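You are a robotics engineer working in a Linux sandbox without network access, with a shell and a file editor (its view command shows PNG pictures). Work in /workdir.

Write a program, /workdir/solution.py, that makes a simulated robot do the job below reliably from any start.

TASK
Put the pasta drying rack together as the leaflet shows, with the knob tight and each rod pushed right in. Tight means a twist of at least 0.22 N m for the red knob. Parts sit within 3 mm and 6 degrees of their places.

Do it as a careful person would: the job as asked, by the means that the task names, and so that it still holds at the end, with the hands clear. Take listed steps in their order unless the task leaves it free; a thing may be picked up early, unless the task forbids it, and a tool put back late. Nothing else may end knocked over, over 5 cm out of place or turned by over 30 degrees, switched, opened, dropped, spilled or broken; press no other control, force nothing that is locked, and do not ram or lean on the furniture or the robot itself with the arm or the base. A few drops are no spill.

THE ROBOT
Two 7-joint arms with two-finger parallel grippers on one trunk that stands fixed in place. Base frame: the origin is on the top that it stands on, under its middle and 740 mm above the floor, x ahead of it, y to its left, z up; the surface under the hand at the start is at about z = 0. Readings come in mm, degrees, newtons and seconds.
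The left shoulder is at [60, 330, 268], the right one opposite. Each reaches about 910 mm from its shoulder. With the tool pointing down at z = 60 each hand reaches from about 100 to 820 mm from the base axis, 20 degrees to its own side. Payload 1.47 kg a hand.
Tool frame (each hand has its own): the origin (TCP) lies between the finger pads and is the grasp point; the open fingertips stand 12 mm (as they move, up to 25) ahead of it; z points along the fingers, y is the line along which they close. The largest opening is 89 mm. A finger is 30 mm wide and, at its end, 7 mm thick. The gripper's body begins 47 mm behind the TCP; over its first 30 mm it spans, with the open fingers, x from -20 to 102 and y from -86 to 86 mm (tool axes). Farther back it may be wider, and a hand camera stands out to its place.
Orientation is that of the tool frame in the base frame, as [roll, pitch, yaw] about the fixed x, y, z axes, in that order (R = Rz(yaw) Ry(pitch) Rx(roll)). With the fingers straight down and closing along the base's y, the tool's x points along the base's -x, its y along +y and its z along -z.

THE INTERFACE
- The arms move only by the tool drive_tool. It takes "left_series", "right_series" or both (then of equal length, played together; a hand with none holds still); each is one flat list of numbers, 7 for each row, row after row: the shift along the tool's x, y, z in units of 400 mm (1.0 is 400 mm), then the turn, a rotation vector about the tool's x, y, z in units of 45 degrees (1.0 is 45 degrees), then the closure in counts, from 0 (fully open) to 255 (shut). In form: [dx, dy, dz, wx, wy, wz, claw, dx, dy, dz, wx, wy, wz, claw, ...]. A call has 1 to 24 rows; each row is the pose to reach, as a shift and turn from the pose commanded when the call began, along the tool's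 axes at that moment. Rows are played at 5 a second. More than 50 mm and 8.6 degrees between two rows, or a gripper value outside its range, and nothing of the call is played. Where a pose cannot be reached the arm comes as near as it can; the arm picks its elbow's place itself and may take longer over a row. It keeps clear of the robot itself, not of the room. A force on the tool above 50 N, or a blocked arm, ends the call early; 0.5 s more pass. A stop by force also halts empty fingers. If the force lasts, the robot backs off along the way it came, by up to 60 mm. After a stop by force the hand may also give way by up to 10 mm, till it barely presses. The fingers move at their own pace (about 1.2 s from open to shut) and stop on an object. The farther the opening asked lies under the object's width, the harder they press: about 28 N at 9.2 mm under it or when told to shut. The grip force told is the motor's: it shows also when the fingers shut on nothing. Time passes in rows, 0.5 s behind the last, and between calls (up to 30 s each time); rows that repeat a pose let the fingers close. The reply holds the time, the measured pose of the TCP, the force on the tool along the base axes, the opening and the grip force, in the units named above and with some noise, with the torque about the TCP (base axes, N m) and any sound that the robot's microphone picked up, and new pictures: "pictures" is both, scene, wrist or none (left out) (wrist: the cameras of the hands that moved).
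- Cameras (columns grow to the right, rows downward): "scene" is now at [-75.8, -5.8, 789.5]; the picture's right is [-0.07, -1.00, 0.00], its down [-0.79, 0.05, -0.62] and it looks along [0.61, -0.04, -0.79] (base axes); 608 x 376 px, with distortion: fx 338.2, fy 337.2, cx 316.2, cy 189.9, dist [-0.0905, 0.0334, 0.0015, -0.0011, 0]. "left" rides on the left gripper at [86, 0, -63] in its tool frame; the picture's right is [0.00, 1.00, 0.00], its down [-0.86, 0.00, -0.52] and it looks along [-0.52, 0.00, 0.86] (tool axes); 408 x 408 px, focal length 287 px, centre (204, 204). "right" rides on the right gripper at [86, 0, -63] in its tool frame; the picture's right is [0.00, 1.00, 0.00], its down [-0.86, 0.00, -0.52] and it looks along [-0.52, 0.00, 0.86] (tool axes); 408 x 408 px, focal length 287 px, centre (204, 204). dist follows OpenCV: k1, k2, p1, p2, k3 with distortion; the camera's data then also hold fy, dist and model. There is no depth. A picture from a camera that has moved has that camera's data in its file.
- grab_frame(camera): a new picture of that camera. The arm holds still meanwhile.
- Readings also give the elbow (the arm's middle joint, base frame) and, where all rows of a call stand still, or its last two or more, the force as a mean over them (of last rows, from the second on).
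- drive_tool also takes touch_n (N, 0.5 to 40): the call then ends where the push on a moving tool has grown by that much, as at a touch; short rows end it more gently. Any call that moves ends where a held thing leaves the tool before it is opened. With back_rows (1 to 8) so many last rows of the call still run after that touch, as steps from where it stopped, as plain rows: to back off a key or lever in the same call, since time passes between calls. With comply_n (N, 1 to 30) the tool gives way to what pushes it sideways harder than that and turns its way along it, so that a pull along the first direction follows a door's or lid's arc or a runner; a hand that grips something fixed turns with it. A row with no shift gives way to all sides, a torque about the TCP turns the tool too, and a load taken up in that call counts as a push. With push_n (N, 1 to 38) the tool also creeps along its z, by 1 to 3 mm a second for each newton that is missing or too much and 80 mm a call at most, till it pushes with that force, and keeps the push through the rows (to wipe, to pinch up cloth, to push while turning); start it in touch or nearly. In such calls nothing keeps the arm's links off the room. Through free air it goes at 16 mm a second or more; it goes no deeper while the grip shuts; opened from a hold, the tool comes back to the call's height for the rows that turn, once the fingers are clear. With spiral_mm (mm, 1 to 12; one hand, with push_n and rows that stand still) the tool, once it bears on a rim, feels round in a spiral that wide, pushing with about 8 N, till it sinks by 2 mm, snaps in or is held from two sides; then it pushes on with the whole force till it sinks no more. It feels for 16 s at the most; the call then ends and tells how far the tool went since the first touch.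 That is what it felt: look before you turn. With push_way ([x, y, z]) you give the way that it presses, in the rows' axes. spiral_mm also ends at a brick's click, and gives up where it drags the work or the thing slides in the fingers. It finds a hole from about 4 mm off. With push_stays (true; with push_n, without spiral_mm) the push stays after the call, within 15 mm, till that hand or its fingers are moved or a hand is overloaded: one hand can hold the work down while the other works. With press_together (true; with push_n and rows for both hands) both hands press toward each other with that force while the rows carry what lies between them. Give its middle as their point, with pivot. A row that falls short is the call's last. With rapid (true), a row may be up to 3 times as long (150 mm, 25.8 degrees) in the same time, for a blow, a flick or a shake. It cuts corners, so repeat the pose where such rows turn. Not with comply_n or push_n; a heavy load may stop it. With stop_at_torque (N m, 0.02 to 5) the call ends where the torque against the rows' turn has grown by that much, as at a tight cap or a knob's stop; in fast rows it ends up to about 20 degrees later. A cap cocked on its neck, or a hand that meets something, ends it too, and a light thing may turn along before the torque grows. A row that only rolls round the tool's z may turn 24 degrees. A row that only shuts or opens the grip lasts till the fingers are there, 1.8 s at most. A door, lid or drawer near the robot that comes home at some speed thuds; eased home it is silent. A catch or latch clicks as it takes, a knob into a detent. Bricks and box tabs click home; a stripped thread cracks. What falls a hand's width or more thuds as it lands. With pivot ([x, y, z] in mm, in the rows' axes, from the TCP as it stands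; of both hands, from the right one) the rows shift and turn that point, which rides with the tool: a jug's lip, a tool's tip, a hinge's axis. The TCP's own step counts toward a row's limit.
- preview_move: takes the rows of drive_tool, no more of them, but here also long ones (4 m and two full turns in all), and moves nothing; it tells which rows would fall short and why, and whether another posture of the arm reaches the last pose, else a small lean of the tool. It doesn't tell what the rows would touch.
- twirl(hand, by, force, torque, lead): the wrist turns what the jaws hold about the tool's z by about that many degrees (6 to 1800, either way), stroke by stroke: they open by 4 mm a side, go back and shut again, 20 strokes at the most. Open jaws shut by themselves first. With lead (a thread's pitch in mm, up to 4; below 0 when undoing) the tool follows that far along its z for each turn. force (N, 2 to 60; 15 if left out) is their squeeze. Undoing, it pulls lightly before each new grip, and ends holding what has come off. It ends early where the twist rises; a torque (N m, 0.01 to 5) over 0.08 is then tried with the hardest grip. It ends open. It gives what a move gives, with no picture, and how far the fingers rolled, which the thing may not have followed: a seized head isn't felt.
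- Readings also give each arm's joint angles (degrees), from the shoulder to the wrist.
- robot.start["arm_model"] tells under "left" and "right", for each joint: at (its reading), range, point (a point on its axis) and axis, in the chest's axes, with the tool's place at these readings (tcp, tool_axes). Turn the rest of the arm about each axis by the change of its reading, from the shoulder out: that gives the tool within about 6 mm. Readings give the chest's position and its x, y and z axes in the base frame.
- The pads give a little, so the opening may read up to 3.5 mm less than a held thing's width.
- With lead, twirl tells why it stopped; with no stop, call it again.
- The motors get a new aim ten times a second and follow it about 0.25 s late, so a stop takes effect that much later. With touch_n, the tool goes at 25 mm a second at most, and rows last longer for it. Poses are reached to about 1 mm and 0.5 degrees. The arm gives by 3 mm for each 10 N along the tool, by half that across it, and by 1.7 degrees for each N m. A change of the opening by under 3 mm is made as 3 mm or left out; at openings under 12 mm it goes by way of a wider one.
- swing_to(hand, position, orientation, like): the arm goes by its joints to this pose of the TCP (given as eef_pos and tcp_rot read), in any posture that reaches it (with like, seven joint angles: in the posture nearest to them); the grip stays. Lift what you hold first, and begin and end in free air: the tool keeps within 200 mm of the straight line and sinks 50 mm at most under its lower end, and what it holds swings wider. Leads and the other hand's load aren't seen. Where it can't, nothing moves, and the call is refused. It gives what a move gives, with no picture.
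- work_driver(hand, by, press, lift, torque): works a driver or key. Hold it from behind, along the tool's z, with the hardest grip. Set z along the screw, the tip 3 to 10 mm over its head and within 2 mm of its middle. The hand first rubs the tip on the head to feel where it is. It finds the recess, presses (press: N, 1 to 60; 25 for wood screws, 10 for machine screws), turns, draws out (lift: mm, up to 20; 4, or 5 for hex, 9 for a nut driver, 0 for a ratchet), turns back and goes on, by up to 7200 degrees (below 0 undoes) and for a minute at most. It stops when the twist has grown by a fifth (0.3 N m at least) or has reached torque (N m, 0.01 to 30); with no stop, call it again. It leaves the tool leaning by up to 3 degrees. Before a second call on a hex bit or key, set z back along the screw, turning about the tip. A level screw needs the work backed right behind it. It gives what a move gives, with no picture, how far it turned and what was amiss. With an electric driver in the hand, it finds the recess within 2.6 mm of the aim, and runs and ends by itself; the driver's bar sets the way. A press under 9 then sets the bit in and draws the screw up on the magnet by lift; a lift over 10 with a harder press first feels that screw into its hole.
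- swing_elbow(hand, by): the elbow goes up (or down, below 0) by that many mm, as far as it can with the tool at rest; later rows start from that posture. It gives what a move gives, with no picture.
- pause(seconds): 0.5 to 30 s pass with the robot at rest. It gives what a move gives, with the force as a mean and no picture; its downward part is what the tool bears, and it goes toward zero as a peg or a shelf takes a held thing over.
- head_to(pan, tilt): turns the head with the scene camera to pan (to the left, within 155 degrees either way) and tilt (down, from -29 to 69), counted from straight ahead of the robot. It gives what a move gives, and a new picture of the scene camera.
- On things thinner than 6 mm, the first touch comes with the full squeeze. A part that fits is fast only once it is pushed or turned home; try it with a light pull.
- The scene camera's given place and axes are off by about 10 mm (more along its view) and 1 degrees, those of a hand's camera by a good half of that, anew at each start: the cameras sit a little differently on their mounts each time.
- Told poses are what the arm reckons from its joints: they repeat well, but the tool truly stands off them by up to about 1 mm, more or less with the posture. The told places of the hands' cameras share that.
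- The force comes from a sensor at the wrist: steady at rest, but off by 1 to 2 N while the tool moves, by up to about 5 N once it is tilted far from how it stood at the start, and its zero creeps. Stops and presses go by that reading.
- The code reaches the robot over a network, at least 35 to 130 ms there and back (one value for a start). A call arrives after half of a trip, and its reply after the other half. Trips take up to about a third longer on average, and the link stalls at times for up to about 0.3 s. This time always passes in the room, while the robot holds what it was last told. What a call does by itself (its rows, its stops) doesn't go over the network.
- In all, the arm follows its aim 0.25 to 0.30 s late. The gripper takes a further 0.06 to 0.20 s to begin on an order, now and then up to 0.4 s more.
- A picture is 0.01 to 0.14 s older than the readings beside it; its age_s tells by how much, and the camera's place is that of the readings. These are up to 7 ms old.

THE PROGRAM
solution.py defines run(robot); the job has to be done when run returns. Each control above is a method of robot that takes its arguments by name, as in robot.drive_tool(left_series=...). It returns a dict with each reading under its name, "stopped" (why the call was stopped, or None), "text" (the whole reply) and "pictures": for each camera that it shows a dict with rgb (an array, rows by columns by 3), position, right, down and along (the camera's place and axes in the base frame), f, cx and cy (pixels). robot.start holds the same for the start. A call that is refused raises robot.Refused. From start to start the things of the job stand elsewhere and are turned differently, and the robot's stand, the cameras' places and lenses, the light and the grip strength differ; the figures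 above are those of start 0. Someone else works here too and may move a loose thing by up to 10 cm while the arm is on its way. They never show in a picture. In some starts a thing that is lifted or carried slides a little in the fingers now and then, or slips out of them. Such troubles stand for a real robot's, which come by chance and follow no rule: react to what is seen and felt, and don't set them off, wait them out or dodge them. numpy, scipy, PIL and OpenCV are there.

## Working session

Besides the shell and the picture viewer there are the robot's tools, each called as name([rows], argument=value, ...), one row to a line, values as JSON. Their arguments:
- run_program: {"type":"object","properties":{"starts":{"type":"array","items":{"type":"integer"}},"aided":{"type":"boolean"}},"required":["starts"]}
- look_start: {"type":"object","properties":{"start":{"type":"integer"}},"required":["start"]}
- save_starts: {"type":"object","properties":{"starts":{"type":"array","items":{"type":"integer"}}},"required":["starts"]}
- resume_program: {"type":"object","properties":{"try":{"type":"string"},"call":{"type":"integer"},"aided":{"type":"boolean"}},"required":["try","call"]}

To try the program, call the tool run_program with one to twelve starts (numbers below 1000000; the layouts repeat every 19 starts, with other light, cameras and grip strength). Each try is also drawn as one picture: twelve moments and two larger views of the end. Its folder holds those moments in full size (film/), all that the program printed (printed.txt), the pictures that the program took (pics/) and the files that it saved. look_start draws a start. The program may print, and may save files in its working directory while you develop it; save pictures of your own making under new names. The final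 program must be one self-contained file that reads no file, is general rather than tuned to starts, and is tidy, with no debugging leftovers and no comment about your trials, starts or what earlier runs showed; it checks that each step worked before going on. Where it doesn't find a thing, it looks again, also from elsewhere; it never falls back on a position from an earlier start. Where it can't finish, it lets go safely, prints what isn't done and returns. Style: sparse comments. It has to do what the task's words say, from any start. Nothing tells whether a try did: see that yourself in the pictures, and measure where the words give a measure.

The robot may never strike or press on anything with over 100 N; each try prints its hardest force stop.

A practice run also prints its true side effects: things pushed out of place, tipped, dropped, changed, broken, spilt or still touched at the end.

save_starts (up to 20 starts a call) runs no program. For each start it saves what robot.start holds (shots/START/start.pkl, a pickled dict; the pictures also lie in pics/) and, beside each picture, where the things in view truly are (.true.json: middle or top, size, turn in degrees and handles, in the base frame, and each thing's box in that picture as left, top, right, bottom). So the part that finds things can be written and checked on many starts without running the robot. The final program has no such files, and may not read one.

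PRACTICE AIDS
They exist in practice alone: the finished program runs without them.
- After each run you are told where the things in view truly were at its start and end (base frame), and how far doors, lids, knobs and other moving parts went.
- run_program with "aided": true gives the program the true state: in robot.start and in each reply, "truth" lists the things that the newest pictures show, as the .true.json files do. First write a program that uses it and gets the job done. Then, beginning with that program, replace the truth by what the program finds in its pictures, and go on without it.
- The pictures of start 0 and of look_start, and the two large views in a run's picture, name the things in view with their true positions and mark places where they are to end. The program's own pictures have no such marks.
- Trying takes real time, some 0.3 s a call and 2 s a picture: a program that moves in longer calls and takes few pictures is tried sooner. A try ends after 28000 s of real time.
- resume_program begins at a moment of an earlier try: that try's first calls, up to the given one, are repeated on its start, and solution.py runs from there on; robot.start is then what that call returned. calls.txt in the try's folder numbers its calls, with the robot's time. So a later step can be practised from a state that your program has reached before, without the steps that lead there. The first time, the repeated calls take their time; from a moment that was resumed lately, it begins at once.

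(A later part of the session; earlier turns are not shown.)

```bash
cd /workdir; cat src/c_vision.py src/a_geom.py
```

```text
# ---------------------------------------------------------------- seeing

Support = namedtuple('Support', 'share visible')


class Sight:
    """A camera's pose and lens, and where the robot stands in its way."""

    def __init__(self, lens, camera, hand, tools, screens, balls):
        self.camera, self.hand, self.tools, self.screens, self.balls = camera, hand, tools, screens, balls
        self.focal = np.array([lens['f'], lens.get('fy', lens['f'])])
        self.centre = np.array([lens['cx'], lens['cy']]) - 0.5
        self.dist = np.array(lens.get('dist', np.zeros(5)), float)
        self.size = np.array(np.shape(lens['rgb'])[1::-1])

    def project(self, points, camera=None):
        """Pixels of the points, and which of them fall inside the picture."""
        q = apply(inv(self.camera if camera is None else camera), points)
        xy = q[..., :2] / np.maximum(q[..., 2:], 1)
        r2 = (xy ** 2).sum(-1, keepdims=True)
        if self.dist.any():
            k1, k2, p1, p2, _ = self.dist
            skew = 2 * xy.prod(-1, keepdims=True) * [p1, p2] + (r2 + 2 * xy ** 2) * [p2, p1]
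            xy = xy * (1 + k1 * r2 + k2 * r2 ** 2) + skew
        uv = self.centre + self.focal * xy
        return uv, (q[..., 2] > 20) & (r2[..., 0] < 2.5) & (uv > 3).all(-1) & (uv < self.size - 4).all(-1)

    def hidden(self, points, bodies, eye):
        hidden = np.zeros(len(points), bool)
        rays = points - eye
        length = np.linalg.norm(rays, axis=1)
        rays = rays / length[:, None]

        def crossed(centre, radius):
            along = np.clip(rays @ (centre - eye), 0, length)
            return np.linalg.norm(eye + along[:, None] * rays - centre, axis=1) < radius

        for shape, T in self.screens + [(b.shape, b.at(self.tools)) for b in bodies]:
            near = ~hidden & crossed(apply(T, shape.middle), shape.radius)
            if near.any():
                hidden[near] = shape.hides(apply(inv(T), points[near]), apply(inv(T), eye))
        for ball in self.balls:
            if self.project(ball[:3])[1] or np.linalg.norm(ball[:3] - eye) < 8 * ball[3]:
                hidden |= crossed(ball[:3], ball[3])
        return hidden

    def edges(self, body, scenery, camera=None):
        """The body's edge samples that can be seen and told apart: points, directions, weights, numbers."""
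        camera = self.camera if camera is None else camera
        T = body.at(self.tools)
        points, ways, weights, numbers = body.shape.samples(apply(inv(T), camera[:3, 3]))
        points, ways = apply(T, points), ways @ T[:3, :3].T
        uv, keep = self.project(points, camera)
        tangents = self.project(points + ways, camera)[0] - uv
        scale = np.linalg.norm(tangents, axis=1)
        keep &= scale > 0.2 * np.median(scale)
        keep[keep] = ~self.hidden(points[keep], [body] + [b for b in scenery if b is not body], camera[:3, 3])
        k = np.flatnonzero(keep)
        t = tangents[k] / scale[k, None]
        offsets = uv[k][:, None] - uv[k]
        across = np.abs(offsets[..., 0] * t[:, 1, None] - offsets[..., 1] * t[:, 0, None])
        twin = (across < 2.2) & (np.abs(offsets).max(2) < 5) & (np.abs(t @ t.T) > 0.9) & (numbers[k][:, None] != numbers[k])
        return points[k], ways[k], weights[k] * np.where(twin.any(1), 0.15, 1), numbers[k]

    def sharpness(self, body, scenery, spot):
        """How well the body's edges round the spot would fix its place (an information matrix)."""
        points, ways, weights, numbers = self.edges(body, scenery)
        rays = points - self.camera[:3, 3]
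        slopes = np.cross(rays, ways)
        slopes *= (self.focal[0] / np.linalg.norm(slopes, axis=1) / np.linalg.norm(rays, axis=1))[:, None]
        weights = weights * np.exp(-((points - spot) ** 2).sum(1) / 70 ** 2) / (0.4 + 0.04 * np.bincount(numbers)[numbers])
        return slopes.T @ (slopes * weights[:, None])


class View(Sight):
    """A picture, with its edges in light and in hue."""

    def __init__(self, picture, *where):
        super().__init__(picture, *where)
        self.rgb = np.asarray(picture['rgb'])
        image = cv2.GaussianBlur(self.rgb.astype(np.float32), (0, 0), 0.65)
        grey = image.mean(2)
        hue = cv2.GaussianBlur((image - grey[..., None]) / (grey[..., None] + 12), (0, 0), 0.5)
        self.light = cv2.GaussianBlur(grey, (0, 0), 1.5) + 30
        self.gx, self.gy = (np.dstack([1.7 * cv2.Scharr(grey, -1, *d), 3 * self.light[..., None] * cv2.Scharr(hue, -1, *d)]) / 32
                            for d in ((1, 0), (0, 1)))
        grain = np.dstack([(self.gx ** 2 - self.gy ** 2).sum(2), 2 * (self.gx * self.gy).sum(2)])
        grain = cv2.GaussianBlur(grain, (0, 0), 0.6)
        # Edge direction as a doubled angle; the length nears 1 on any clear edge.
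        self.grain = grain / (np.linalg.norm(grain, axis=2) + (0.06 * self.light) ** 2)[:, :, None]

    def nearest_edges(self, uv, tangents, reach):
        """For each sample: how far along its normal the picture's edge lies, and how clear that is."""
        normals = tangents[:, ::-1] * [-1, 1]
        steps = np.arange(-reach - 0.5, reach + 0.6, 0.5)
        gx = gy = 0
        for aside in (-1.2, 0, 1.2):
            at = ((uv + aside * tangents)[:, None] + steps[:, None] * normals[:, None]).astype(np.float32)
            gx = gx + cv2.remap(self.gx, at, None, cv2.INTER_CUBIC) / 3
            gy = gy + cv2.remap(self.gy, at, None, cv2.INTER_CUBIC) / 3
        across = np.linalg.norm(gx * normals[:, 0, None, None] + gy * normals[:, 1, None, None], axis=2)
        along = np.linalg.norm(gx * tangents[:, 0, None, None] + gy * tangents[:, 1, None, None], axis=2)
        light = cv2.remap(self.light, uv[:, None].astype(np.float32), None, cv2.INTER_LINEAR)
        contrast = (np.maximum(across - along, 0) / np.maximum(light, 30))[:, 1:-1]
        peak = (across[:, 1:-1] >= across[:, :-2]) & (across[:, 1:-1] > across[:, 2:])
        clear = peak * contrast ** 2 / (contrast ** 2 + 0.03 ** 2)
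        best = (clear * contrast ** 0.3 * np.exp(-(steps[1:-1] / reach) ** 2)).argmax(1)
        rows = np.arange(len(best))
        a, b, c = (across[rows, best + k] for k in range(3))
        fine = np.clip(0.25 * (a - c) / np.minimum(a - 2 * b + c, -1e-6), -0.5, 0.5)
        return steps[best + 1] + fine, clear[rows, best]

    def match(self, body, scenery, reach, camera=None):
        """Pixel offsets of the body's edges, their clarity and weights, and their slopes against a shift of the point."""
        camera = self.camera if camera is None else camera
        points, ways, weights, numbers = self.edges(body, scenery, camera)
        if len(points) < 4:
            return None
        uv = self.project(points, camera)[0]
        tangents = self.project(points + 0.1 * ways, camera)[0] - uv
        tangents /= np.linalg.norm(tangents, axis=1)[:, None]
        offsets, clear = self.nearest_edges(uv, tangents, reach)
        normals = tangents[:, ::-1] * [-1, 1]
        slopes = np.column_stack([((self.project(points + 0.1 * e, camera)[0] - uv) * normals).sum(1) / 0.1 for e in np.eye(3)])
        return points, offsets, clear, weights, numbers, slopes

    def tint(self, body, scenery):
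        """Redness, yellowness and lightness (against its surroundings) of the body's lit side, if most of it shows."""
        T = body.at(self.tools)
        points = apply(T, body.shape.skin[::len(body.shape.skin) // 300 + 1])
        uv, keep = self.project(points)
        keep[keep] = ~self.hidden(points[keep], [b for b in scenery if b is not body], self.camera[:3, 3])
        if keep.mean() < 0.5:
            return None
        inner = np.zeros(self.rgb.shape[:2], np.uint8)
        cv2.fillConvexPoly(inner, cv2.convexHull(np.round(uv[keep]).astype(np.int32)), 1)
        around = cv2.dilate(inner, np.ones((21, 21))) > cv2.dilate(inner, np.ones((5, 5)))
        pixels = self.rgb[cv2.erode(inner, np.ones((3, 3))) > 0] + 1.0
        if len(pixels) < 12:
            return None
        r, g, b = np.log(np.median(pixels[pixels.sum(1) >= np.median(pixels.sum(1))], 0))
        return np.array([r - g, g - b, r - np.log(np.percentile(self.rgb[around, 0], 75) + 1.0)])


def hinge_of(body, T):
    """The frame that a body's doubt is given in: the tool's, its own if mounted, else upright at its middle."""
    return np.eye(4) if body.hand else T if body.base else shift(*apply(T, body.shape.middle))


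def swung(T, d, hinge):
    return hinge @ nudge(np.eye(4), d) @ inv(hinge) @ T


def twist_rows(slopes, arms, R):
    """Slopes against a shift and a turn, both given in the axes R."""
    return np.c_[slopes @ R, np.radians(np.cross(arms, slopes)) @ R]


def support(views, body, scenery, cameras=None):
    """The share of the body's visible edges that the pictures show, and how much edge is visible."""
    found = total = 0.0
    for k, view in enumerate(views):
        seen = view.match(body, scenery, 2, None if cameras is None else cameras[k])
        if seen:
            _, offsets, clear, weights, _, _ = seen
            found += (weights * clear * np.exp(-offsets ** 2)).sum()
            total += weights.sum()
    return Support(found / (total + 4), total)


def fit(views, doubts, scenery, slacks=None, reaches=(4, 3, 2, 2), priors=None, mounts=None, starts=None):
    """Moves the bodies in doubts (body: six deviations) till their edges lie on the pictures' edges.

    A mounted body moves with its base, which comes before it. A slack (mm, degrees) lets a view's
    camera stand off its told pose. With mounts (hand: camera in the tool frame) those are
    corrected too. Returns each body's support."""
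    bodies, given = list(doubts), priors or {}
    bases = [bodies.index(b.base) if b.base in doubts else None for b in bodies]
    slacks = [(0.3, 0.06)] * len(views) if slacks is None else slacks
    spread = np.concatenate([doubts[b] for b in bodies] + [np.repeat(s, 3) for s in slacks] + [np.repeat((8, 1), 3)] * 2)
    state, priors, hinges = np.zeros((len(spread) // 6, 6)), [], []
    for k, (body, base) in enumerate(zip(bodies, bases)):
        priors.append(given.get(body, body.T) if base is None else priors[base] @ body.seat)
        hinges.append(hinge_of(body, priors[k]))
        own = body.T if base is None else priors[base] @ body.place
        state[k] = gap(inv(hinges[k]) @ own @ inv(priors[k]) @ hinges[k], np.eye(4))
    for j, camera in enumerate(starts or []):
        state[len(bodies) + j] = gap(camera, views[j].camera)

    def cameras():
        return [nudge(v.camera if mounts is None else v.tools[v.hand] @ nudge(mounts[v.hand], state[HANDS.index(v.hand) - 2]),
                      state[len(bodies) + j]) for j, v in enumerate(views)]

    for reach in reaches:
        rows, offsets, weights, groups = [], [], [], []
        for j, (view, camera) in enumerate(zip(views, cameras())):
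            for k, body in enumerate(bodies):
                seen = view.match(body, scenery, reach, camera)
                if seen is None:
                    continue
                points, offset, clear, weight, numbers, slopes = seen
                J = np.zeros((len(points),) + state.shape)
                while k is not None:
                    hinge = view.tools[body.hand] if body.hand else hinges[k]
                    J[:, k] = twist_rows(slopes, points - apply(hinge, state[k, :3]), hinge[:3, :3])
                    k = bases[k]
                J[:, len(bodies) + j] = -twist_rows(slopes, points - camera[:3, 3], np.eye(3))
                if mounts is not None:
                    J[:, HANDS.index(view.hand) - 2] = -twist_rows(slopes, points - camera[:3, 3], view.tools[view.hand][:3, :3])
                rows.append(J.reshape(len(points), -1))
                offsets.append(offset)
                weights.append(clear * weight)
                groups.append(numbers + 1000 * len(groups))
        if not rows:
            break
        J, offsets, weights = np.concatenate(rows), np.concatenate(offsets), np.concatenate(weights)
        groups = np.unique(np.concatenate(groups), return_inverse=True)[1]
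        member = csr_matrix((np.ones(len(groups)), (groups, np.arange(len(groups)))))
        step, scale = np.zeros(state.size), reach / 4
        for _ in range(4):
            w = weights / (1 + ((offsets - J @ step) / scale) ** 2) ** 1.5 / scale ** 2
            # Each edge as a whole may seem shifted by a fraction of a pixel.
            shared, shared_offset = member @ (J * w[:, None]), member @ (w * offsets)
            share = 1 / (member @ w + 1 / 0.2 ** 2)
            H = J.T @ (J * w[:, None]) - shared.T @ (shared * share[:, None]) + np.diag(spread ** -2.0)
            step = np.linalg.solve(H, J.T @ (w * offsets) - shared.T @ (share * shared_offset) - state.ravel() / spread ** 2)
        state += step.reshape(-1, 6)
        for k, (body, base) in enumerate(zip(bodies, bases)):
            T = swung(priors[k], state[k], hinges[k])
            body.T = T if base is None else body.base.T @ inv(priors[base]) @ T
    found = {body: support(views, body, scenery, cameras()) for body in bodies}
    if mounts is not None:
        for k, hand in enumerate(HANDS):
            mounts[hand] = nudge(mounts[hand], state[k - 2])
        for view in views:
            view.camera = view.tools[view.hand] @ mounts[view.hand]
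    return found


def hunt(views, body, doubt, scenery, tries=3000, keep=4):
    """Poses within the doubt whose edges run roughly along edges in the pictures, best first."""
    rng = np.random.default_rng(1)
    hinge, doubt = hinge_of(body, body.T), np.asarray(doubt, float)
    outlines = []
    for view in views:
        points, ways, weights, _ = view.edges(body, scenery)
        k = rng.permutation(len(points))[:110]
        outer = view.tools[body.hand] if body.hand else hinge
        if len(k) > 3:
            outlines.append((view, inv(outer) @ view.camera, apply(inv(outer), points[k]), ways[k] @ outer[:3, :3], weights[k]))
    if not outlines:
        return [body.T]

    def rate(moves, blur):
        R = Rotation.from_rotvec(moves[:, 3:], degrees=True).as_matrix().transpose(0, 2, 1)
        total = -0.01 * ((moves / doubt) ** 2).sum(1) * sum(o[4].sum() for o in outlines) / 6
        for view, camera, points, ways, weights in outlines:
            moved = points @ R + moves[:, None, :3]
            uv = view.project(moved, camera)[0]
            t = view.project(moved + ways @ R, camera)[0] - uv
            grain = cv2.remap(cv2.GaussianBlur(view.grain, (0, 0), blur), uv.astype(np.float32), None, cv2.INTER_LINEAR)
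            agree = (grain[..., 0] * (t[..., 1] ** 2 - t[..., 0] ** 2) - 2 * grain[..., 1] * t.prod(-1)) / ((t ** 2).sum(-1) + 1e-9)
            total += np.maximum(agree, -0.1) @ weights
        return total

    def distinct(moves, scores, n):
        lever = np.r_[np.ones(3), np.full(3, np.radians(body.shape.radius) / 2)]
        chosen = []
        for k in np.argsort(-scores)[:400]:
            if len(chosen) < n and all(np.linalg.norm((moves[k] - m) * lever) > 2.5 for m in chosen):
                chosen.append(moves[k])
        return np.array(chosen)

    moves = rng.uniform(-1.8, 1.8, (tries, 6)) * doubt
    moves[0] = 0
    moves = distinct(moves, rate(moves, 2.5), 24)
    for blur, shrink in ((2.0, 0.35), (1.3, 0.18), (0.8, 0.08)):
        cloud = moves[:, None] + rng.normal(size=(len(moves), 50, 6)) * doubt * shrink * (np.arange(50) > 0)[:, None]
        scores = rate(cloud.reshape(-1, 6), blur).reshape(len(moves), -1)
        moves, scores = cloud[np.arange(len(moves)), scores.argmax(1)], scores.max(1)
    return [swung(body.T, d, hinge) for d in distinct(moves, scores, keep)]


def locate(views, body, doubt, scenery, slacks=None, tries=3000):
    """Searches the body's doubt and leaves it at the best fitting pose. Returns the share of its edges found."""
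    prior, results = body.T, []
    for start in [prior] + hunt(views, body, doubt, scenery, tries):
        body.T = start
        score = fit(views, {body: doubt}, scenery, slacks, (3, 2, 2), {body: prior})[body].share
        results.append((score, body.T))
    score, body.T = max(results, key=lambda r: r[0])
    return score


class Ground:
    """The views' edges laid flat on a grid at any height over table and trays, to search for shapes."""

    def __init__(self, views, area, cell, scenery=(), trays=()):
        self.cell, self.levels = cell, {}
        spans = [np.arange(low, high, cell) for low, high in zip(np.min(area, 0)[:2], np.max(area, 0)[:2])]
        self.points = np.dstack([*np.meshgrid(*spans, indexing='ij'), np.zeros((len(spans[0]), len(spans[1])))])
        self.points[..., 2] = floor_at(self.points, trays)
        coarse = self.points[::4, ::4] + 20 * EZ
        self.views = []
        for view in views:
            free = view.project(coarse)[1]
            free[free] = ~view.hidden(coarse[free], scenery, view.camera[:3, 3])
            free = cv2.resize(cv2.erode(free.astype(np.uint8), np.ones((3, 3))), self.points.shape[1::-1])
            if free.sum() > 50:
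                i, j = np.nonzero(free)
                window = np.s_[i.min():i.max() + 2, j.min():j.max() + 2]
                self.views.append((view, window, free[window]))

    def level(self, z):
        if z not in self.levels:
            total, count = np.zeros(self.points.shape[:2] + (2,)), np.full(self.points.shape[:2], 1e-9)
            for view, window, free in self.views:
                uv, inside = view.project(self.points[window] + z * EZ)
                grain = cv2.remap(view.grain, uv.astype(np.float32), None, cv2.INTER_LINEAR)
                angle = np.arctan2(grain[..., 1], grain[..., 0]) / 2
                normal = np.dstack([np.cos(angle), np.sin(angle)])
                dx, dy = np.gradient(view.project(self.points[window] * [1, 1, 0] + z * EZ)[0], axis=(0, 1))
                angle = 2 * np.arctan2((normal * dy).sum(2), (normal * dx).sum(2))
                weight = inside * free * np.abs(dx[..., 0] * dy[..., 1] - dx[..., 1] * dy[..., 0])
                total[window] += np.dstack([np.cos(angle), np.sin(angle)]) * (weight * np.linalg.norm(grain, axis=2))[..., None]
                count[window] += weight
            self.levels[z] = cv2.GaussianBlur((total / count[..., None]).astype(np.float32), (0, 0), 0.8)
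        return self.levels[z]

    def scan(self, shape, rest, period, keep):
        """The best places for the shape lying as in rest, turned about the vertical: (score, pose)."""
        eye = apply(inv(rest), [0, 0, 3000])
        points, ways, weights, numbers = shape.samples(eye)
        seen = ~shape.hides(points, eye)
        points, ways = apply(rest, points), ways @ rest[:3, :3].T
        seen &= (weights > 0.55) & (np.abs(ways[:, 2]) < 0.6)
        points, ways, numbers = points[seen], ways[seen], numbers[seen]
        weights = np.bincount(numbers)[numbers] ** -0.3
        heights = np.round(points[:, 2] / 5) * 5
        pad = int(np.linalg.norm(points[:, :2], axis=1).max() / self.cell) + 2
        m, n = self.points.shape[:2]
        best, best_yaw = np.full((m, n), -1.0, np.float32), np.zeros((m, n))
        layers = {z: np.pad(self.level(z), ((pad, pad), (pad, pad), (0, 0))).transpose(2, 0, 1).copy() for z in set(heights)}
        for yaw in np.linspace(0, period, max(1, int(np.radians(period) * pad / 1.6)), False):
            cells = np.round(apply(turn(EZ, yaw), points)[:, :2] / self.cell).astype(int) + pad
            angle = 2 * (np.arctan2(ways[:, 1], ways[:, 0]) + np.radians(yaw + 90))
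            score = np.zeros((m, n), np.float32)
            for (i, j), z, a, w in zip(cells, heights, angle, weights / weights.sum()):
                for layer, factor in zip(layers[z], (np.cos(a), np.sin(a))):
                    cv2.scaleAdd(layer[i:i + m, j:j + n], w * factor, score, score)
            best_yaw[score > best] = yaw
            best = np.maximum(best, score)
        i, j = np.nonzero(best >= cv2.dilate(best, np.ones((9, 9))))
        order = np.argsort(-best[i, j])[:keep]
        return [(best[a, b], upright(*self.points[a, b], best_yaw[a, b]) @ rest) for a, b in zip(i[order], j[order])]


def floor_at(points, trays):
    """The height of the table or tray under these points."""
    z = np.zeros(np.shape(points)[:-1])
    for tray in trays:
        z = np.where((np.abs(apply(inv(tray.T), points)[..., :2]) < TRAY_HALF).all(-1), TRAY_Z, z)
    return z
"""Assembles the pasta drying rack: feet, post, hubs, collar, washer, knob, then eight rods."""
from collections import Counter, namedtuple
from contextlib import suppress

import cv2
import numpy as np
from scipy.sparse import csr_matrix
from scipy.spatial import cKDTree
from scipy.spatial.distance import cdist
from scipy.spatial.transform import Rotation

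EX, EY, EZ = np.eye(3)
HANDS = ('left', 'right')


class Failed(Exception):
    """A step could not be done."""


# ---------------------------------------------------------------- poses (4 x 4, mm and degrees)

def unit(v):
    return np.asarray(v, float) / np.linalg.norm(v)


def shift(x=0.0, y=0.0, z=0.0):
    T = np.eye(4)
    T[:3, 3] = x, y, z
    return T


def turn(axis, angle):
    T = np.eye(4)
    T[:3, :3] = cv2.Rodrigues(np.radians(angle) * np.asarray(axis, float))[0]
    return T


def pose(R, p):
    T = np.eye(4)
    T[:3, :3], T[:3, 3] = R, p
    return T


def inv(T):
    return pose(T[:3, :3].T, -T[:3, :3].T @ T[:3, 3])


def apply(T, points):
    return np.asarray(points, float) @ T[:3, :3].T + T[:3, 3]


def rotvec(R):
    return Rotation.from_matrix(R[:3, :3]).as_rotvec(degrees=True)


def nudge(T, d):
    """T shifted by d[:3] and turned about its own origin by d[3:], in the outer axes."""
    return pose(turn(d[3:], 1)[:3, :3] @ T[:3, :3], T[:3, 3] + d[:3])


def gap(A, B):
    """The nudge that takes B to A."""
    return np.r_[A[:3, 3] - B[:3, 3], rotvec(A[:3, :3] @ B[:3, :3].T)]


def apart(A, B):
    d = gap(A, B)
    return np.linalg.norm(d[:3]), np.linalg.norm(d[3:])


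def between(A, B, s):
    return nudge(A, s * gap(B, A))


def heading(v):
    return np.degrees(np.arctan2(v[1], v[0]))


def lean(T):
    return np.degrees(np.arccos(np.clip(T[2, 2], -1, 1)))


def wrap(angle, period=360):
    return (angle + period / 2) % period - period / 2


def upright(x, y, z, yaw=0.0):
    return shift(x, y, z) @ turn(EZ, yaw)
```

```bash
cd /workdir; cat src/f_parts.py src/h_survey.py src/d_chain.py
```

```text
# ---------------------------------------------------------------- finding the parts

class Part(Body):
    """A part of the rack. Its rests are the ways it may lie: (pose on the floor, period of yaw, doubt in its lean).

    It looks the same when turned by one of its twins, or turned over by one of its flips.
    Its aim is the base and seat that it is meant for, and how far out of that seat it can stick."""

    def __init__(self, name, shape, colour, rests, twins, grasps, flips=()):
        super().__init__(name, shape)
        self.colour, self.rests, self.twins, self.grasps = colour, rests, twins, grasps
        self.flips = [np.eye(4), *flips]
        self.play = self.origin = self.held_width = self.aim = None


def resting(shape, R=np.eye(4), period=360, lean_doubt=1.0, lift=0.0):
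    skin = apply(R, shape.skin)
    return shift(*-apply(R, shape.middle)[:2], lift - skin[:, 2].min()) @ R, period, lean_doubt


def spins(n):
    return [turn(EZ, 360 * k / n) for k in range(n)]


def make_parts():
    side, parts = turn(EY, 90), []
    for name in ('notched foot', 'arched foot'):
        s = foot_shape(name == 'notched foot')
        rests = [resting(s, period=180), resting(s, period=180, lean_doubt=4, lift=4)]
        parts.append(Part(name, s, 'pale', rests, spins(2), foot_grasps()))
    s = post_shape()
    rests = [resting(s, side, lift=9), resting(s, side, lean_doubt=3)]
    parts.append(Part('post', s, 'pale', rests, spins(4), post_grasps()))
    for name, first_bore in FIRST_BORE.items():
        s = hub_shape(first_bore)
        rests = [resting(s, period=90, lean_doubt=10), resting(s, side, lean_doubt=8), resting(s, turn(EY, 180), 90, 10)]
        parts.append(Part(name, s, name[:4], rests, spins(4), hub_grasps()))
    s = collar_shape()
    rests = [resting(s, period=90, lean_doubt=3), resting(s, turn(EY, 30), lean_doubt=10),
             resting(s, turn(EY, 30) @ turn(EZ, 45), lean_doubt=10), resting(s, side, 180, 20)]
    parts.append(Part('collar', s, 'red', rests, spins(4), collar_grasps(), [shift(z=COLLAR_H) @ turn(EX, 180)]))
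    s = washer_shape()
    rests = [resting(s, period=1, lift=8), resting(s, period=1, lean_doubt=8)]
    parts.append(Part('washer', s, 'pale', rests, spins(12), washer_grasps()))
    s = knob_shape()
    rests = [resting(s, period=1, lean_doubt=2), resting(s, turn(EY, 70), lean_doubt=12), resting(s, turn(EY, 180), 1, 15)]
    parts.append(Part('knob', s, 'red', rests, spins(12), knob_grasps()))
    s = rod_shape()
    rests = [resting(s, side, 180, lift=12), resting(s, side, 180, 3)]
    parts += [Part(f'rod {k + 1}', s, 'pale', rests, spins(12), rod_grasps(), [turn(EX, 180)]) for k in range(8)]
    return parts


def colour_of(views, body, scenery):
    tints = [tint for tint in (view.tint(body, scenery) for view in views) if tint is not None]
    if not tints:
        return None
    red, yellow, light = np.median(tints, 0)
    return 'red' if red - yellow > 0.2 else 'dark' if light < -0.34 and red - yellow > -0.1 else 'pale'


def best_views(views, body, scenery, n):
    """The views that show most of the body, and largest."""
    middle = apply(body.T, body.shape.middle)
    worth = [view.edges(body, scenery)[2].sum() / np.linalg.norm(view.camera[:3, 3] - middle) for view in views]
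    return [views[k] for k in np.argsort(worth)[::-1][:n] if worth[k] > 0.3 * max(worth)]


def overlaps(body, others):
    points = apply(body.T, body.shape.middle + 0.6 * (body.shape.skin[::7] - body.shape.middle))
    for other in others:
        if other is not body and not other.hand:
            local = apply(inv(other.T), points)
            inside = sum((local @ faces[:, :3].T - faces[:, 3]).max(1) < 0 for faces in other.shape.solids)
            if (inside > 0).mean() > 0.3:
                return True
    return False


def search(part, views, ground, scenery, slack=(0.7, 0.12), keep=8, sure=0.74, least=0.6):
    """Looks for the part all over the ground. Sets its pose and returns the support, or 0 if it isn't there."""
    old, best, others = part.T, (least, None), [b for b in scenery if b is not part]
    for rest, period, lean_doubt in part.rests:
        for _, part.T in ground.scan(part.shape, rest, period, keep):
            near = best_views(views, part, others, 3)
            if overlaps(part, others) or colour_of(near, part, others) != part.colour:
                continue
            slide = 2 + lean_doubt / 4
            doubt = (slide, slide, slide, lean_doubt, lean_doubt, 3 + lean_doubt)
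            score = locate(near, part, doubt, others, [slack] * len(near), int(200 * lean_doubt))
            if score > best[0] and not overlaps(part, others):
                best = score, part.T
            if best[0] > sure:
                break
        if best[0] > sure:
            break
    part.T = old if best[1] is None else best[1]
    return 0 if best[1] is None else best[0]
# ---------------------------------------------------------------- the survey

def around(azimuth):
    return [azimuth + d for d in (0, 20, -20, 45, -45)]


class Survey(Cell):
    """Finds the things on the table and calibrates the hands' cameras on them."""

    def __init__(self, robot):
        super().__init__(robot)
        self.parts = {part.name: part for part in make_parts()}
        self.rods = [part for part in self.parts.values() if part.name.startswith('rod')]
        self.leaflet, self.trays = Body('leaflet', leaflet_shape()), []

    @property
    def area(self):
        """Corners of the table's stretch in front of the leaflet."""
        return apply(self.leaflet.T, [(x, y, 0) for x in (-30, 490) for y in (-640, 640)])

    @property
    def ahead(self):
        return heading(self.leaflet.T[:3, 0])

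    def add(self, body):
        if body not in self.bodies:
            self.bodies.append(body)

    def look_at(self, arm, target, distance, azimuths, tilts):
        """A picture of the target from the first azimuth and tilt, or as near to them as the arm gets."""
        ways = [(a, t) for a in azimuths for t in tilts]
        costs = [abs(wrap(a - azimuths[0])) / 40 + abs(t - tilts[0]) / 15 for a, t in ways]
        options = arm.postures([[gaze(target, distance, a, t)] for a, t in ways], costs, arm.room(other=[]), 20)
        try:
            arm.make_room(options)
            arm.follow(options)
        except Failed:
            return []
        return [self.look(arm.hand)]

    def find_leaflet(self):
        for pan, tilt in ((0, 57), (0, 66), (-25, 57), (25, 57)):
            view = self.view(self.call('head_to', pan=pan, tilt=tilt)['pictures']['scene'])
            found = []
            for _, self.leaflet.T in Ground([view], [(-100, -500), (800, 500)], 8).scan(self.leaflet.shape, np.eye(4), 360, 4):
                found.append((locate([view], self.leaflet, (12, 12, 1, 0.1, 0.1, 2), [], [(8, 1)], 600), self.leaflet.T))
            score, self.leaflet.T = max(found, key=lambda f: f[0])
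            note('leaflet', round(score, 2), self.leaflet.T[:3, 3])  #DEV
            if score > 0.6:
                return self.add(self.leaflet)
        raise Failed('the leaflet was not found')

    def measure_leaflet(self):
        """The upper arms pass close over the leaflet's stand, so a hand's camera tells where exactly it is."""
        middle, rough = apply(self.leaflet.T, (-77, 0, 134)), self.leaflet.T
        views = self.look_at(self.arms['left'], middle, 400, around(self.ahead + 180), (35, 20, 50))
        score = locate(views, self.leaflet, (12, 12, 0.5, 0.1, 0.1, 1.2), [], tries=3000)
        note(f'leaflet close {score:.2f}', gap(self.leaflet.T, rough))  #DEV
        if score < 0.5:
            self.leaflet.T = rough

    def overview(self, arm, across, from_behind):
        target = apply(self.leaflet.T, (260 if from_behind else 210, across, 0))
        tilts = (8, 20, -5, -20) if from_behind else (15, 30, 45)
        return self.look_at(arm, target, 400, around(self.ahead + 180 * from_behind), tilts)

    def calibrate(self, views):
        """Takes pictures of the notched foot from several sides and corrects the cameras' mounts by them."""
        foot, close = self.parts['notched foot'], []
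        for view in views[::-1]:
            if search(foot, [view], Ground([view], self.area, 3, [self.leaflet]), [self.leaflet], (6, 0.5), 3):
                break
        else:
            return None
        self.add(foot)
        for arm in self.arms.values():
            for distance, azimuth, tilts in ((300, 0, (30, 45)), (220, 90, (45, 30, 55)), (270, 180, (30, 15, 45, 0))):
                close += self.look_at(arm, foot.T[:3, 3], distance, around(self.ahead - arm.chain.side * azimuth), tilts)
        rough, starts = foot.T, []
        for view in close:
            foot.T = rough
            locate([view], foot, (7, 7, 5, 0.5, 0.5, 1), self.bodies, tries=2000)
            starts.append(rough @ inv(foot.T) @ view.camera)
        foot.T, mounts = rough, dict(self.mounts)
        flat = {foot: upright(*rough[:2, 3], 0, heading(rough[:3, 0]))}
        fit(close, {foot: (8, 8, 0.7, 0.1, 0.1, 3)}, self.bodies, [(0.4, 0.08)] * len(close), (3, 2, 2, 2), flat, mounts, starts)
        good = [view.hand for view in close if support([view], foot, self.bodies).share > 0.45]
        note('calibration', [round(support([view], foot, self.bodies).share, 2) for view in close])  #DEV
        if len(good) < len(close) or min(good.count(hand) for hand in HANDS) < 2:
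            return None
        self.mounts = mounts
        for view in views:
            view.camera = view.tools[view.hand] @ mounts[view.hand]
        return close

    def find_trays(self, views):
        found = []
        for _, T in Ground(views, self.area, 6, [self.leaflet]).scan(tray_shape(), np.eye(4), 180, 5):
            tray = Body('tray', tray_shape(), T)
            found.append((locate(views, tray, (5, 5, 0.5, 0.1, 0.1, 1.5), [self.leaflet], tries=400), tray))
        self.trays = [tray for score, tray in sorted(found, key=lambda f: -f[0])[:2] if score > 0.65]
        self.bodies += self.trays

    def find_row(self, views):
        """Finds the rods' rails, then a rod in each of their slots."""
        row = Body('row', row_shape())
        row.T = Ground(views, self.area, 4, [self.leaflet]).scan(row.shape, np.eye(4), 180, 1)[0][1]
        if locate(views, row, (4, 4, 0.5, 0.1, 0.1, 1), [], tries=400) < 0.4:
            return
        slots = []
        for y in np.r_[ROD_ROW[0] - 38, ROD_ROW, ROD_ROW[-1] + 38]:
            rod = Body('rod', self.rods[0].shape, row.T @ shift(0, y, 27) @ turn(EY, 90))
            near = best_views(views, rod, self.bodies, 3)
            slots.append((locate(near, rod, (3, 3, 0.5, 0.3, 0.3, 0.7), self.bodies, tries=300), rod.T))
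        first = int(np.argmax([sum(score for score, _ in slots[k:k + 8]) for k in range(3)]))
        note('slots', [round(score, 2) for score, _ in slots])  #DEV
        self.add(Body('rails', props_shape((-42, 42), 4.5, 145, 29), row.T @ shift(y=38 * (first - 1))))
        for rod, (score, T) in zip(self.rods, slots[first:]):
            if score > 0.45:
                rod.T = T
                self.add(rod)

    def find_parts(self, views):
        grounds = {cell: Ground(views, self.area, cell, [self.leaflet], self.trays) for cell in (2, 3)}
        for part in self.parts.values():
            if part not in self.bodies and part not in self.rods:
                score = search(part, views, grounds[3 if part.shape.radius > 100 else 2], self.bodies)
                note(part.name, round(score, 2))  #DEV
                if score:
                    self.add(part)

    def add_props(self):
        """The cradle and the pedestal stay behind on the tray when their parts are taken."""
        post, washer = self.parts['post'], self.parts['washer']
        if post in self.bodies and post.T[2, 3] > 31:
            self.add(Body('cradle', props_shape((50, 133), 6, 21, 38), upright(*post.T[:2, 3], 0, heading(post.T[:3, 2]))))
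        if washer in self.bodies and washer.T[2, 3] > 15:
            self.add(Body('pedestal', props_shape((0,), 6, 6, 18), upright(*washer.T[:2, 3], 0)))

    def survey(self):
        self.bodies = []
        self.find_leaflet()
        views = [view for across in (300, 0) for arm in self.arms.values() for view in self.overview(arm, arm.chain.side * across, False)]
        for _ in range(3):
            close = self.calibrate(views)
            if close:
                break
            views += [view for arm in self.arms.values() for view in self.overview(arm, 0, False)]
        else:
            raise Failed('the cameras could not be calibrated on the notched foot')
        views += close + [view for arm in self.arms.values() for view in self.overview(arm, arm.chain.side * 300, True)]
        self.find_trays(views)
        self.find_row(views)
        self.find_parts(views)
        doubts = {body: (2, 2, 1.5, 1, 1, 1.5) for body in self.bodies if body in self.parts.values() and body not in self.rods}
        doubts.update({tray: (2, 2, 0.5, 0.05, 0.05, 0.5) for tray in self.trays})
        fit(views, doubts, self.bodies, [(0.4, 0.08)] * len(views), (2, 2), mounts=self.mounts)
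        self.add_props()
        self.measure_leaflet()

    def find_again(self, part):
        """Looks for a part round its last known place, then all over the table."""
        spots = [] if part.T is None else [apply(part.T, part.shape.middle) * [1, 1, 0]]
        spots += [apply(self.leaflet.T, (x, y, 0)) for x in (310, 110) for y in (-150, 150, -420, 420)]
        loose, views = [body for body in self.bodies if body.seat is None], []
        for spot in spots:
            arm = min(self.arms.values(), key=lambda a: np.linalg.norm(a.chain.shoulder - spot) + 500 * (a.load is not None))
            outward = heading(spot - arm.chain.shoulder)
            views += self.look_at(arm, spot, 330, around(outward), (20, 35, 50))
            views += self.look_at(arm, spot, 330, around(outward + 180), (15, 0, -15, -30))
            score = search(part, views, Ground(views, [spot - 260, spot + 260], 2, loose, self.trays), self.bodies)
            note(f'find {part.name} at', spot, f'{score:.2f}', *([part.T[:3, 3], part.T[:3, 2]] if score else []))  #DEV
            if score:
                return self.add(part)
        raise Failed(f'the {part.name} was not found')
# ---------------------------------------------------------------- arm kinematics

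def capsules(rows, spacing):
    """Balls (link, x, y, z, radius) strung along capsules."""
    balls = []
    for link, a, b, r in rows:
        n = int(np.ceil(np.linalg.norm(np.subtract(b, a)) / spacing)) + 1
        balls += [(link, *p, r) for p in np.linspace(a, b, n)]
    return np.array(balls)


# The right arm's links with all joints at zero, from the shoulder; the left arm mirrors them.
LINK_BALLS = capsules([
    (1, (0, 72, 0), (0, 72, 100), 52), (1, (0, 40, 120), (0, 0, 135), 52), (1, (0, 0, 165), (0, 0, 200), 52),
    (2, (15, 0, 230), (52, 0, 293), 52), (3, (52, -70, 293), (-10, -70, 350), 48),
    (3, (-20, -35, 375), (-25, 0, 400), 48), (3, (-25, 0, 435), (-25, 0, 510), 46),
    (4, (-25, -30, 550), (-25, -50, 635), 38), (5, (-25, 0, 635), (-101, 0, 635), 44),
    (5, (-101, 0, 665), (-101, 0, 725), 42)], 35)


class Chain:
    """One arm's kinematics, for many postures at a time."""

    def __init__(self, start, hand):
        model = start['arm_model'][hand]
        undo, axes, points = np.eye(4), [], []
        for axis, point, at in zip(model['axis'], model['point'], model['at']):
            axes.append(undo[:3, :3] @ unit(axis))
            points.append(apply(undo, point))
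            undo = shift(*points[-1]) @ turn(axes[-1], -at) @ shift(*-points[-1]) @ undo
        self.axes, self.points = np.array(axes), np.array(points) - points[0]
        self.tool = shift(*-points[0]) @ undo @ pose(np.array(model['tool_axes']).T, model['tcp'])
        self.shoulder = np.array(start['chest position']) + points[0]
        self.low, self.high = np.array(model['range']).T
        self.side = 1 if hand == 'left' else -1
        self.balls = LINK_BALLS * [1, 1, -self.side, 1, 1]
        self.cross = np.array([np.cross(np.eye(3), a) for a in self.axes])

    def links(self, q):
        a = np.radians(np.atleast_2d(q))[:, :, None, None]
        steps = np.tile(np.eye(4), (len(a), 7, 1, 1))
        R = np.eye(3) + np.sin(a) * self.cross + (1 - np.cos(a)) * (self.cross @ self.cross)
        steps[:, :, :3, :3] = R
        steps[:, :, :3, 3] = self.points - np.einsum('nkij,kj->nki', R, self.points)
        steps[:, 0, :3, 3] += self.shoulder
        for k in range(1, 7):
            steps[:, k] = steps[:, k - 1] @ steps[:, k]
        return steps

    def tcp(self, q):
        return self.links(q)[:, 6] @ self.tool

    def solve(self, goals, seeds, rounds=30, rolling=False):
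        """Postures near the seeds that reach the goals, and which of them do; rolling lets joints pass their stops."""
        q = np.array(np.atleast_2d(seeds), float)
        goals = np.broadcast_to(goals, (len(q), 4, 4))
        for _ in range(rounds):
            L = self.links(q)
            T = L[:, 6] @ self.tool
            spin = Rotation.from_matrix(goals[:, :3, :3] @ T[:, :3, :3].transpose(0, 2, 1)).as_rotvec()
            miss = np.c_[(goals[:, :3, 3] - T[:, :3, 3]) / 300, spin]
            size = np.linalg.norm(miss, axis=1)
            if size.max() < 2e-4:
                break
            axes = np.einsum('nkij,kj->nki', L[:, :, :3, :3], self.axes)
            points = np.einsum('nkij,kj->nki', L[:, :, :3, :3], self.points) + L[:, :, :3, 3]
            J = np.concatenate([np.cross(axes, T[:, None, :3, 3] - points) / 300, axes], 2)
            H = J.transpose(0, 2, 1) @ J + (1e-4 + 0.05 * size ** 2)[:, None, None] * np.eye(6)
            step = (J @ np.linalg.solve(H, miss[:, :, None]))[:, :, 0]
            q += np.degrees(step)
            if rolling:
                q[:, ::2] = wrap(q[:, ::2])
            else:
                q = np.clip(q, self.low, self.high)
        return q, size < 1e-3

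    def slack(self, q):
        return np.minimum(q - self.low, self.high - q).min(1)

    def strain(self, q):
        """Grows near the joints' stops, with a straight elbow or wrist, and with a twisted arm."""
        straight = (np.maximum(55 - q[:, 3], 0) / 20) ** 2 + (np.maximum(25 - np.abs(q[:, 5]), 0) / 15) ** 2
        return 8 / self.slack(q) + straight + (q[:, 2] / 110) ** 2 + (q[:, 4] / 130) ** 2 + (np.maximum(np.abs(q[:, 1]) - 55, 0) / 25) ** 2
```

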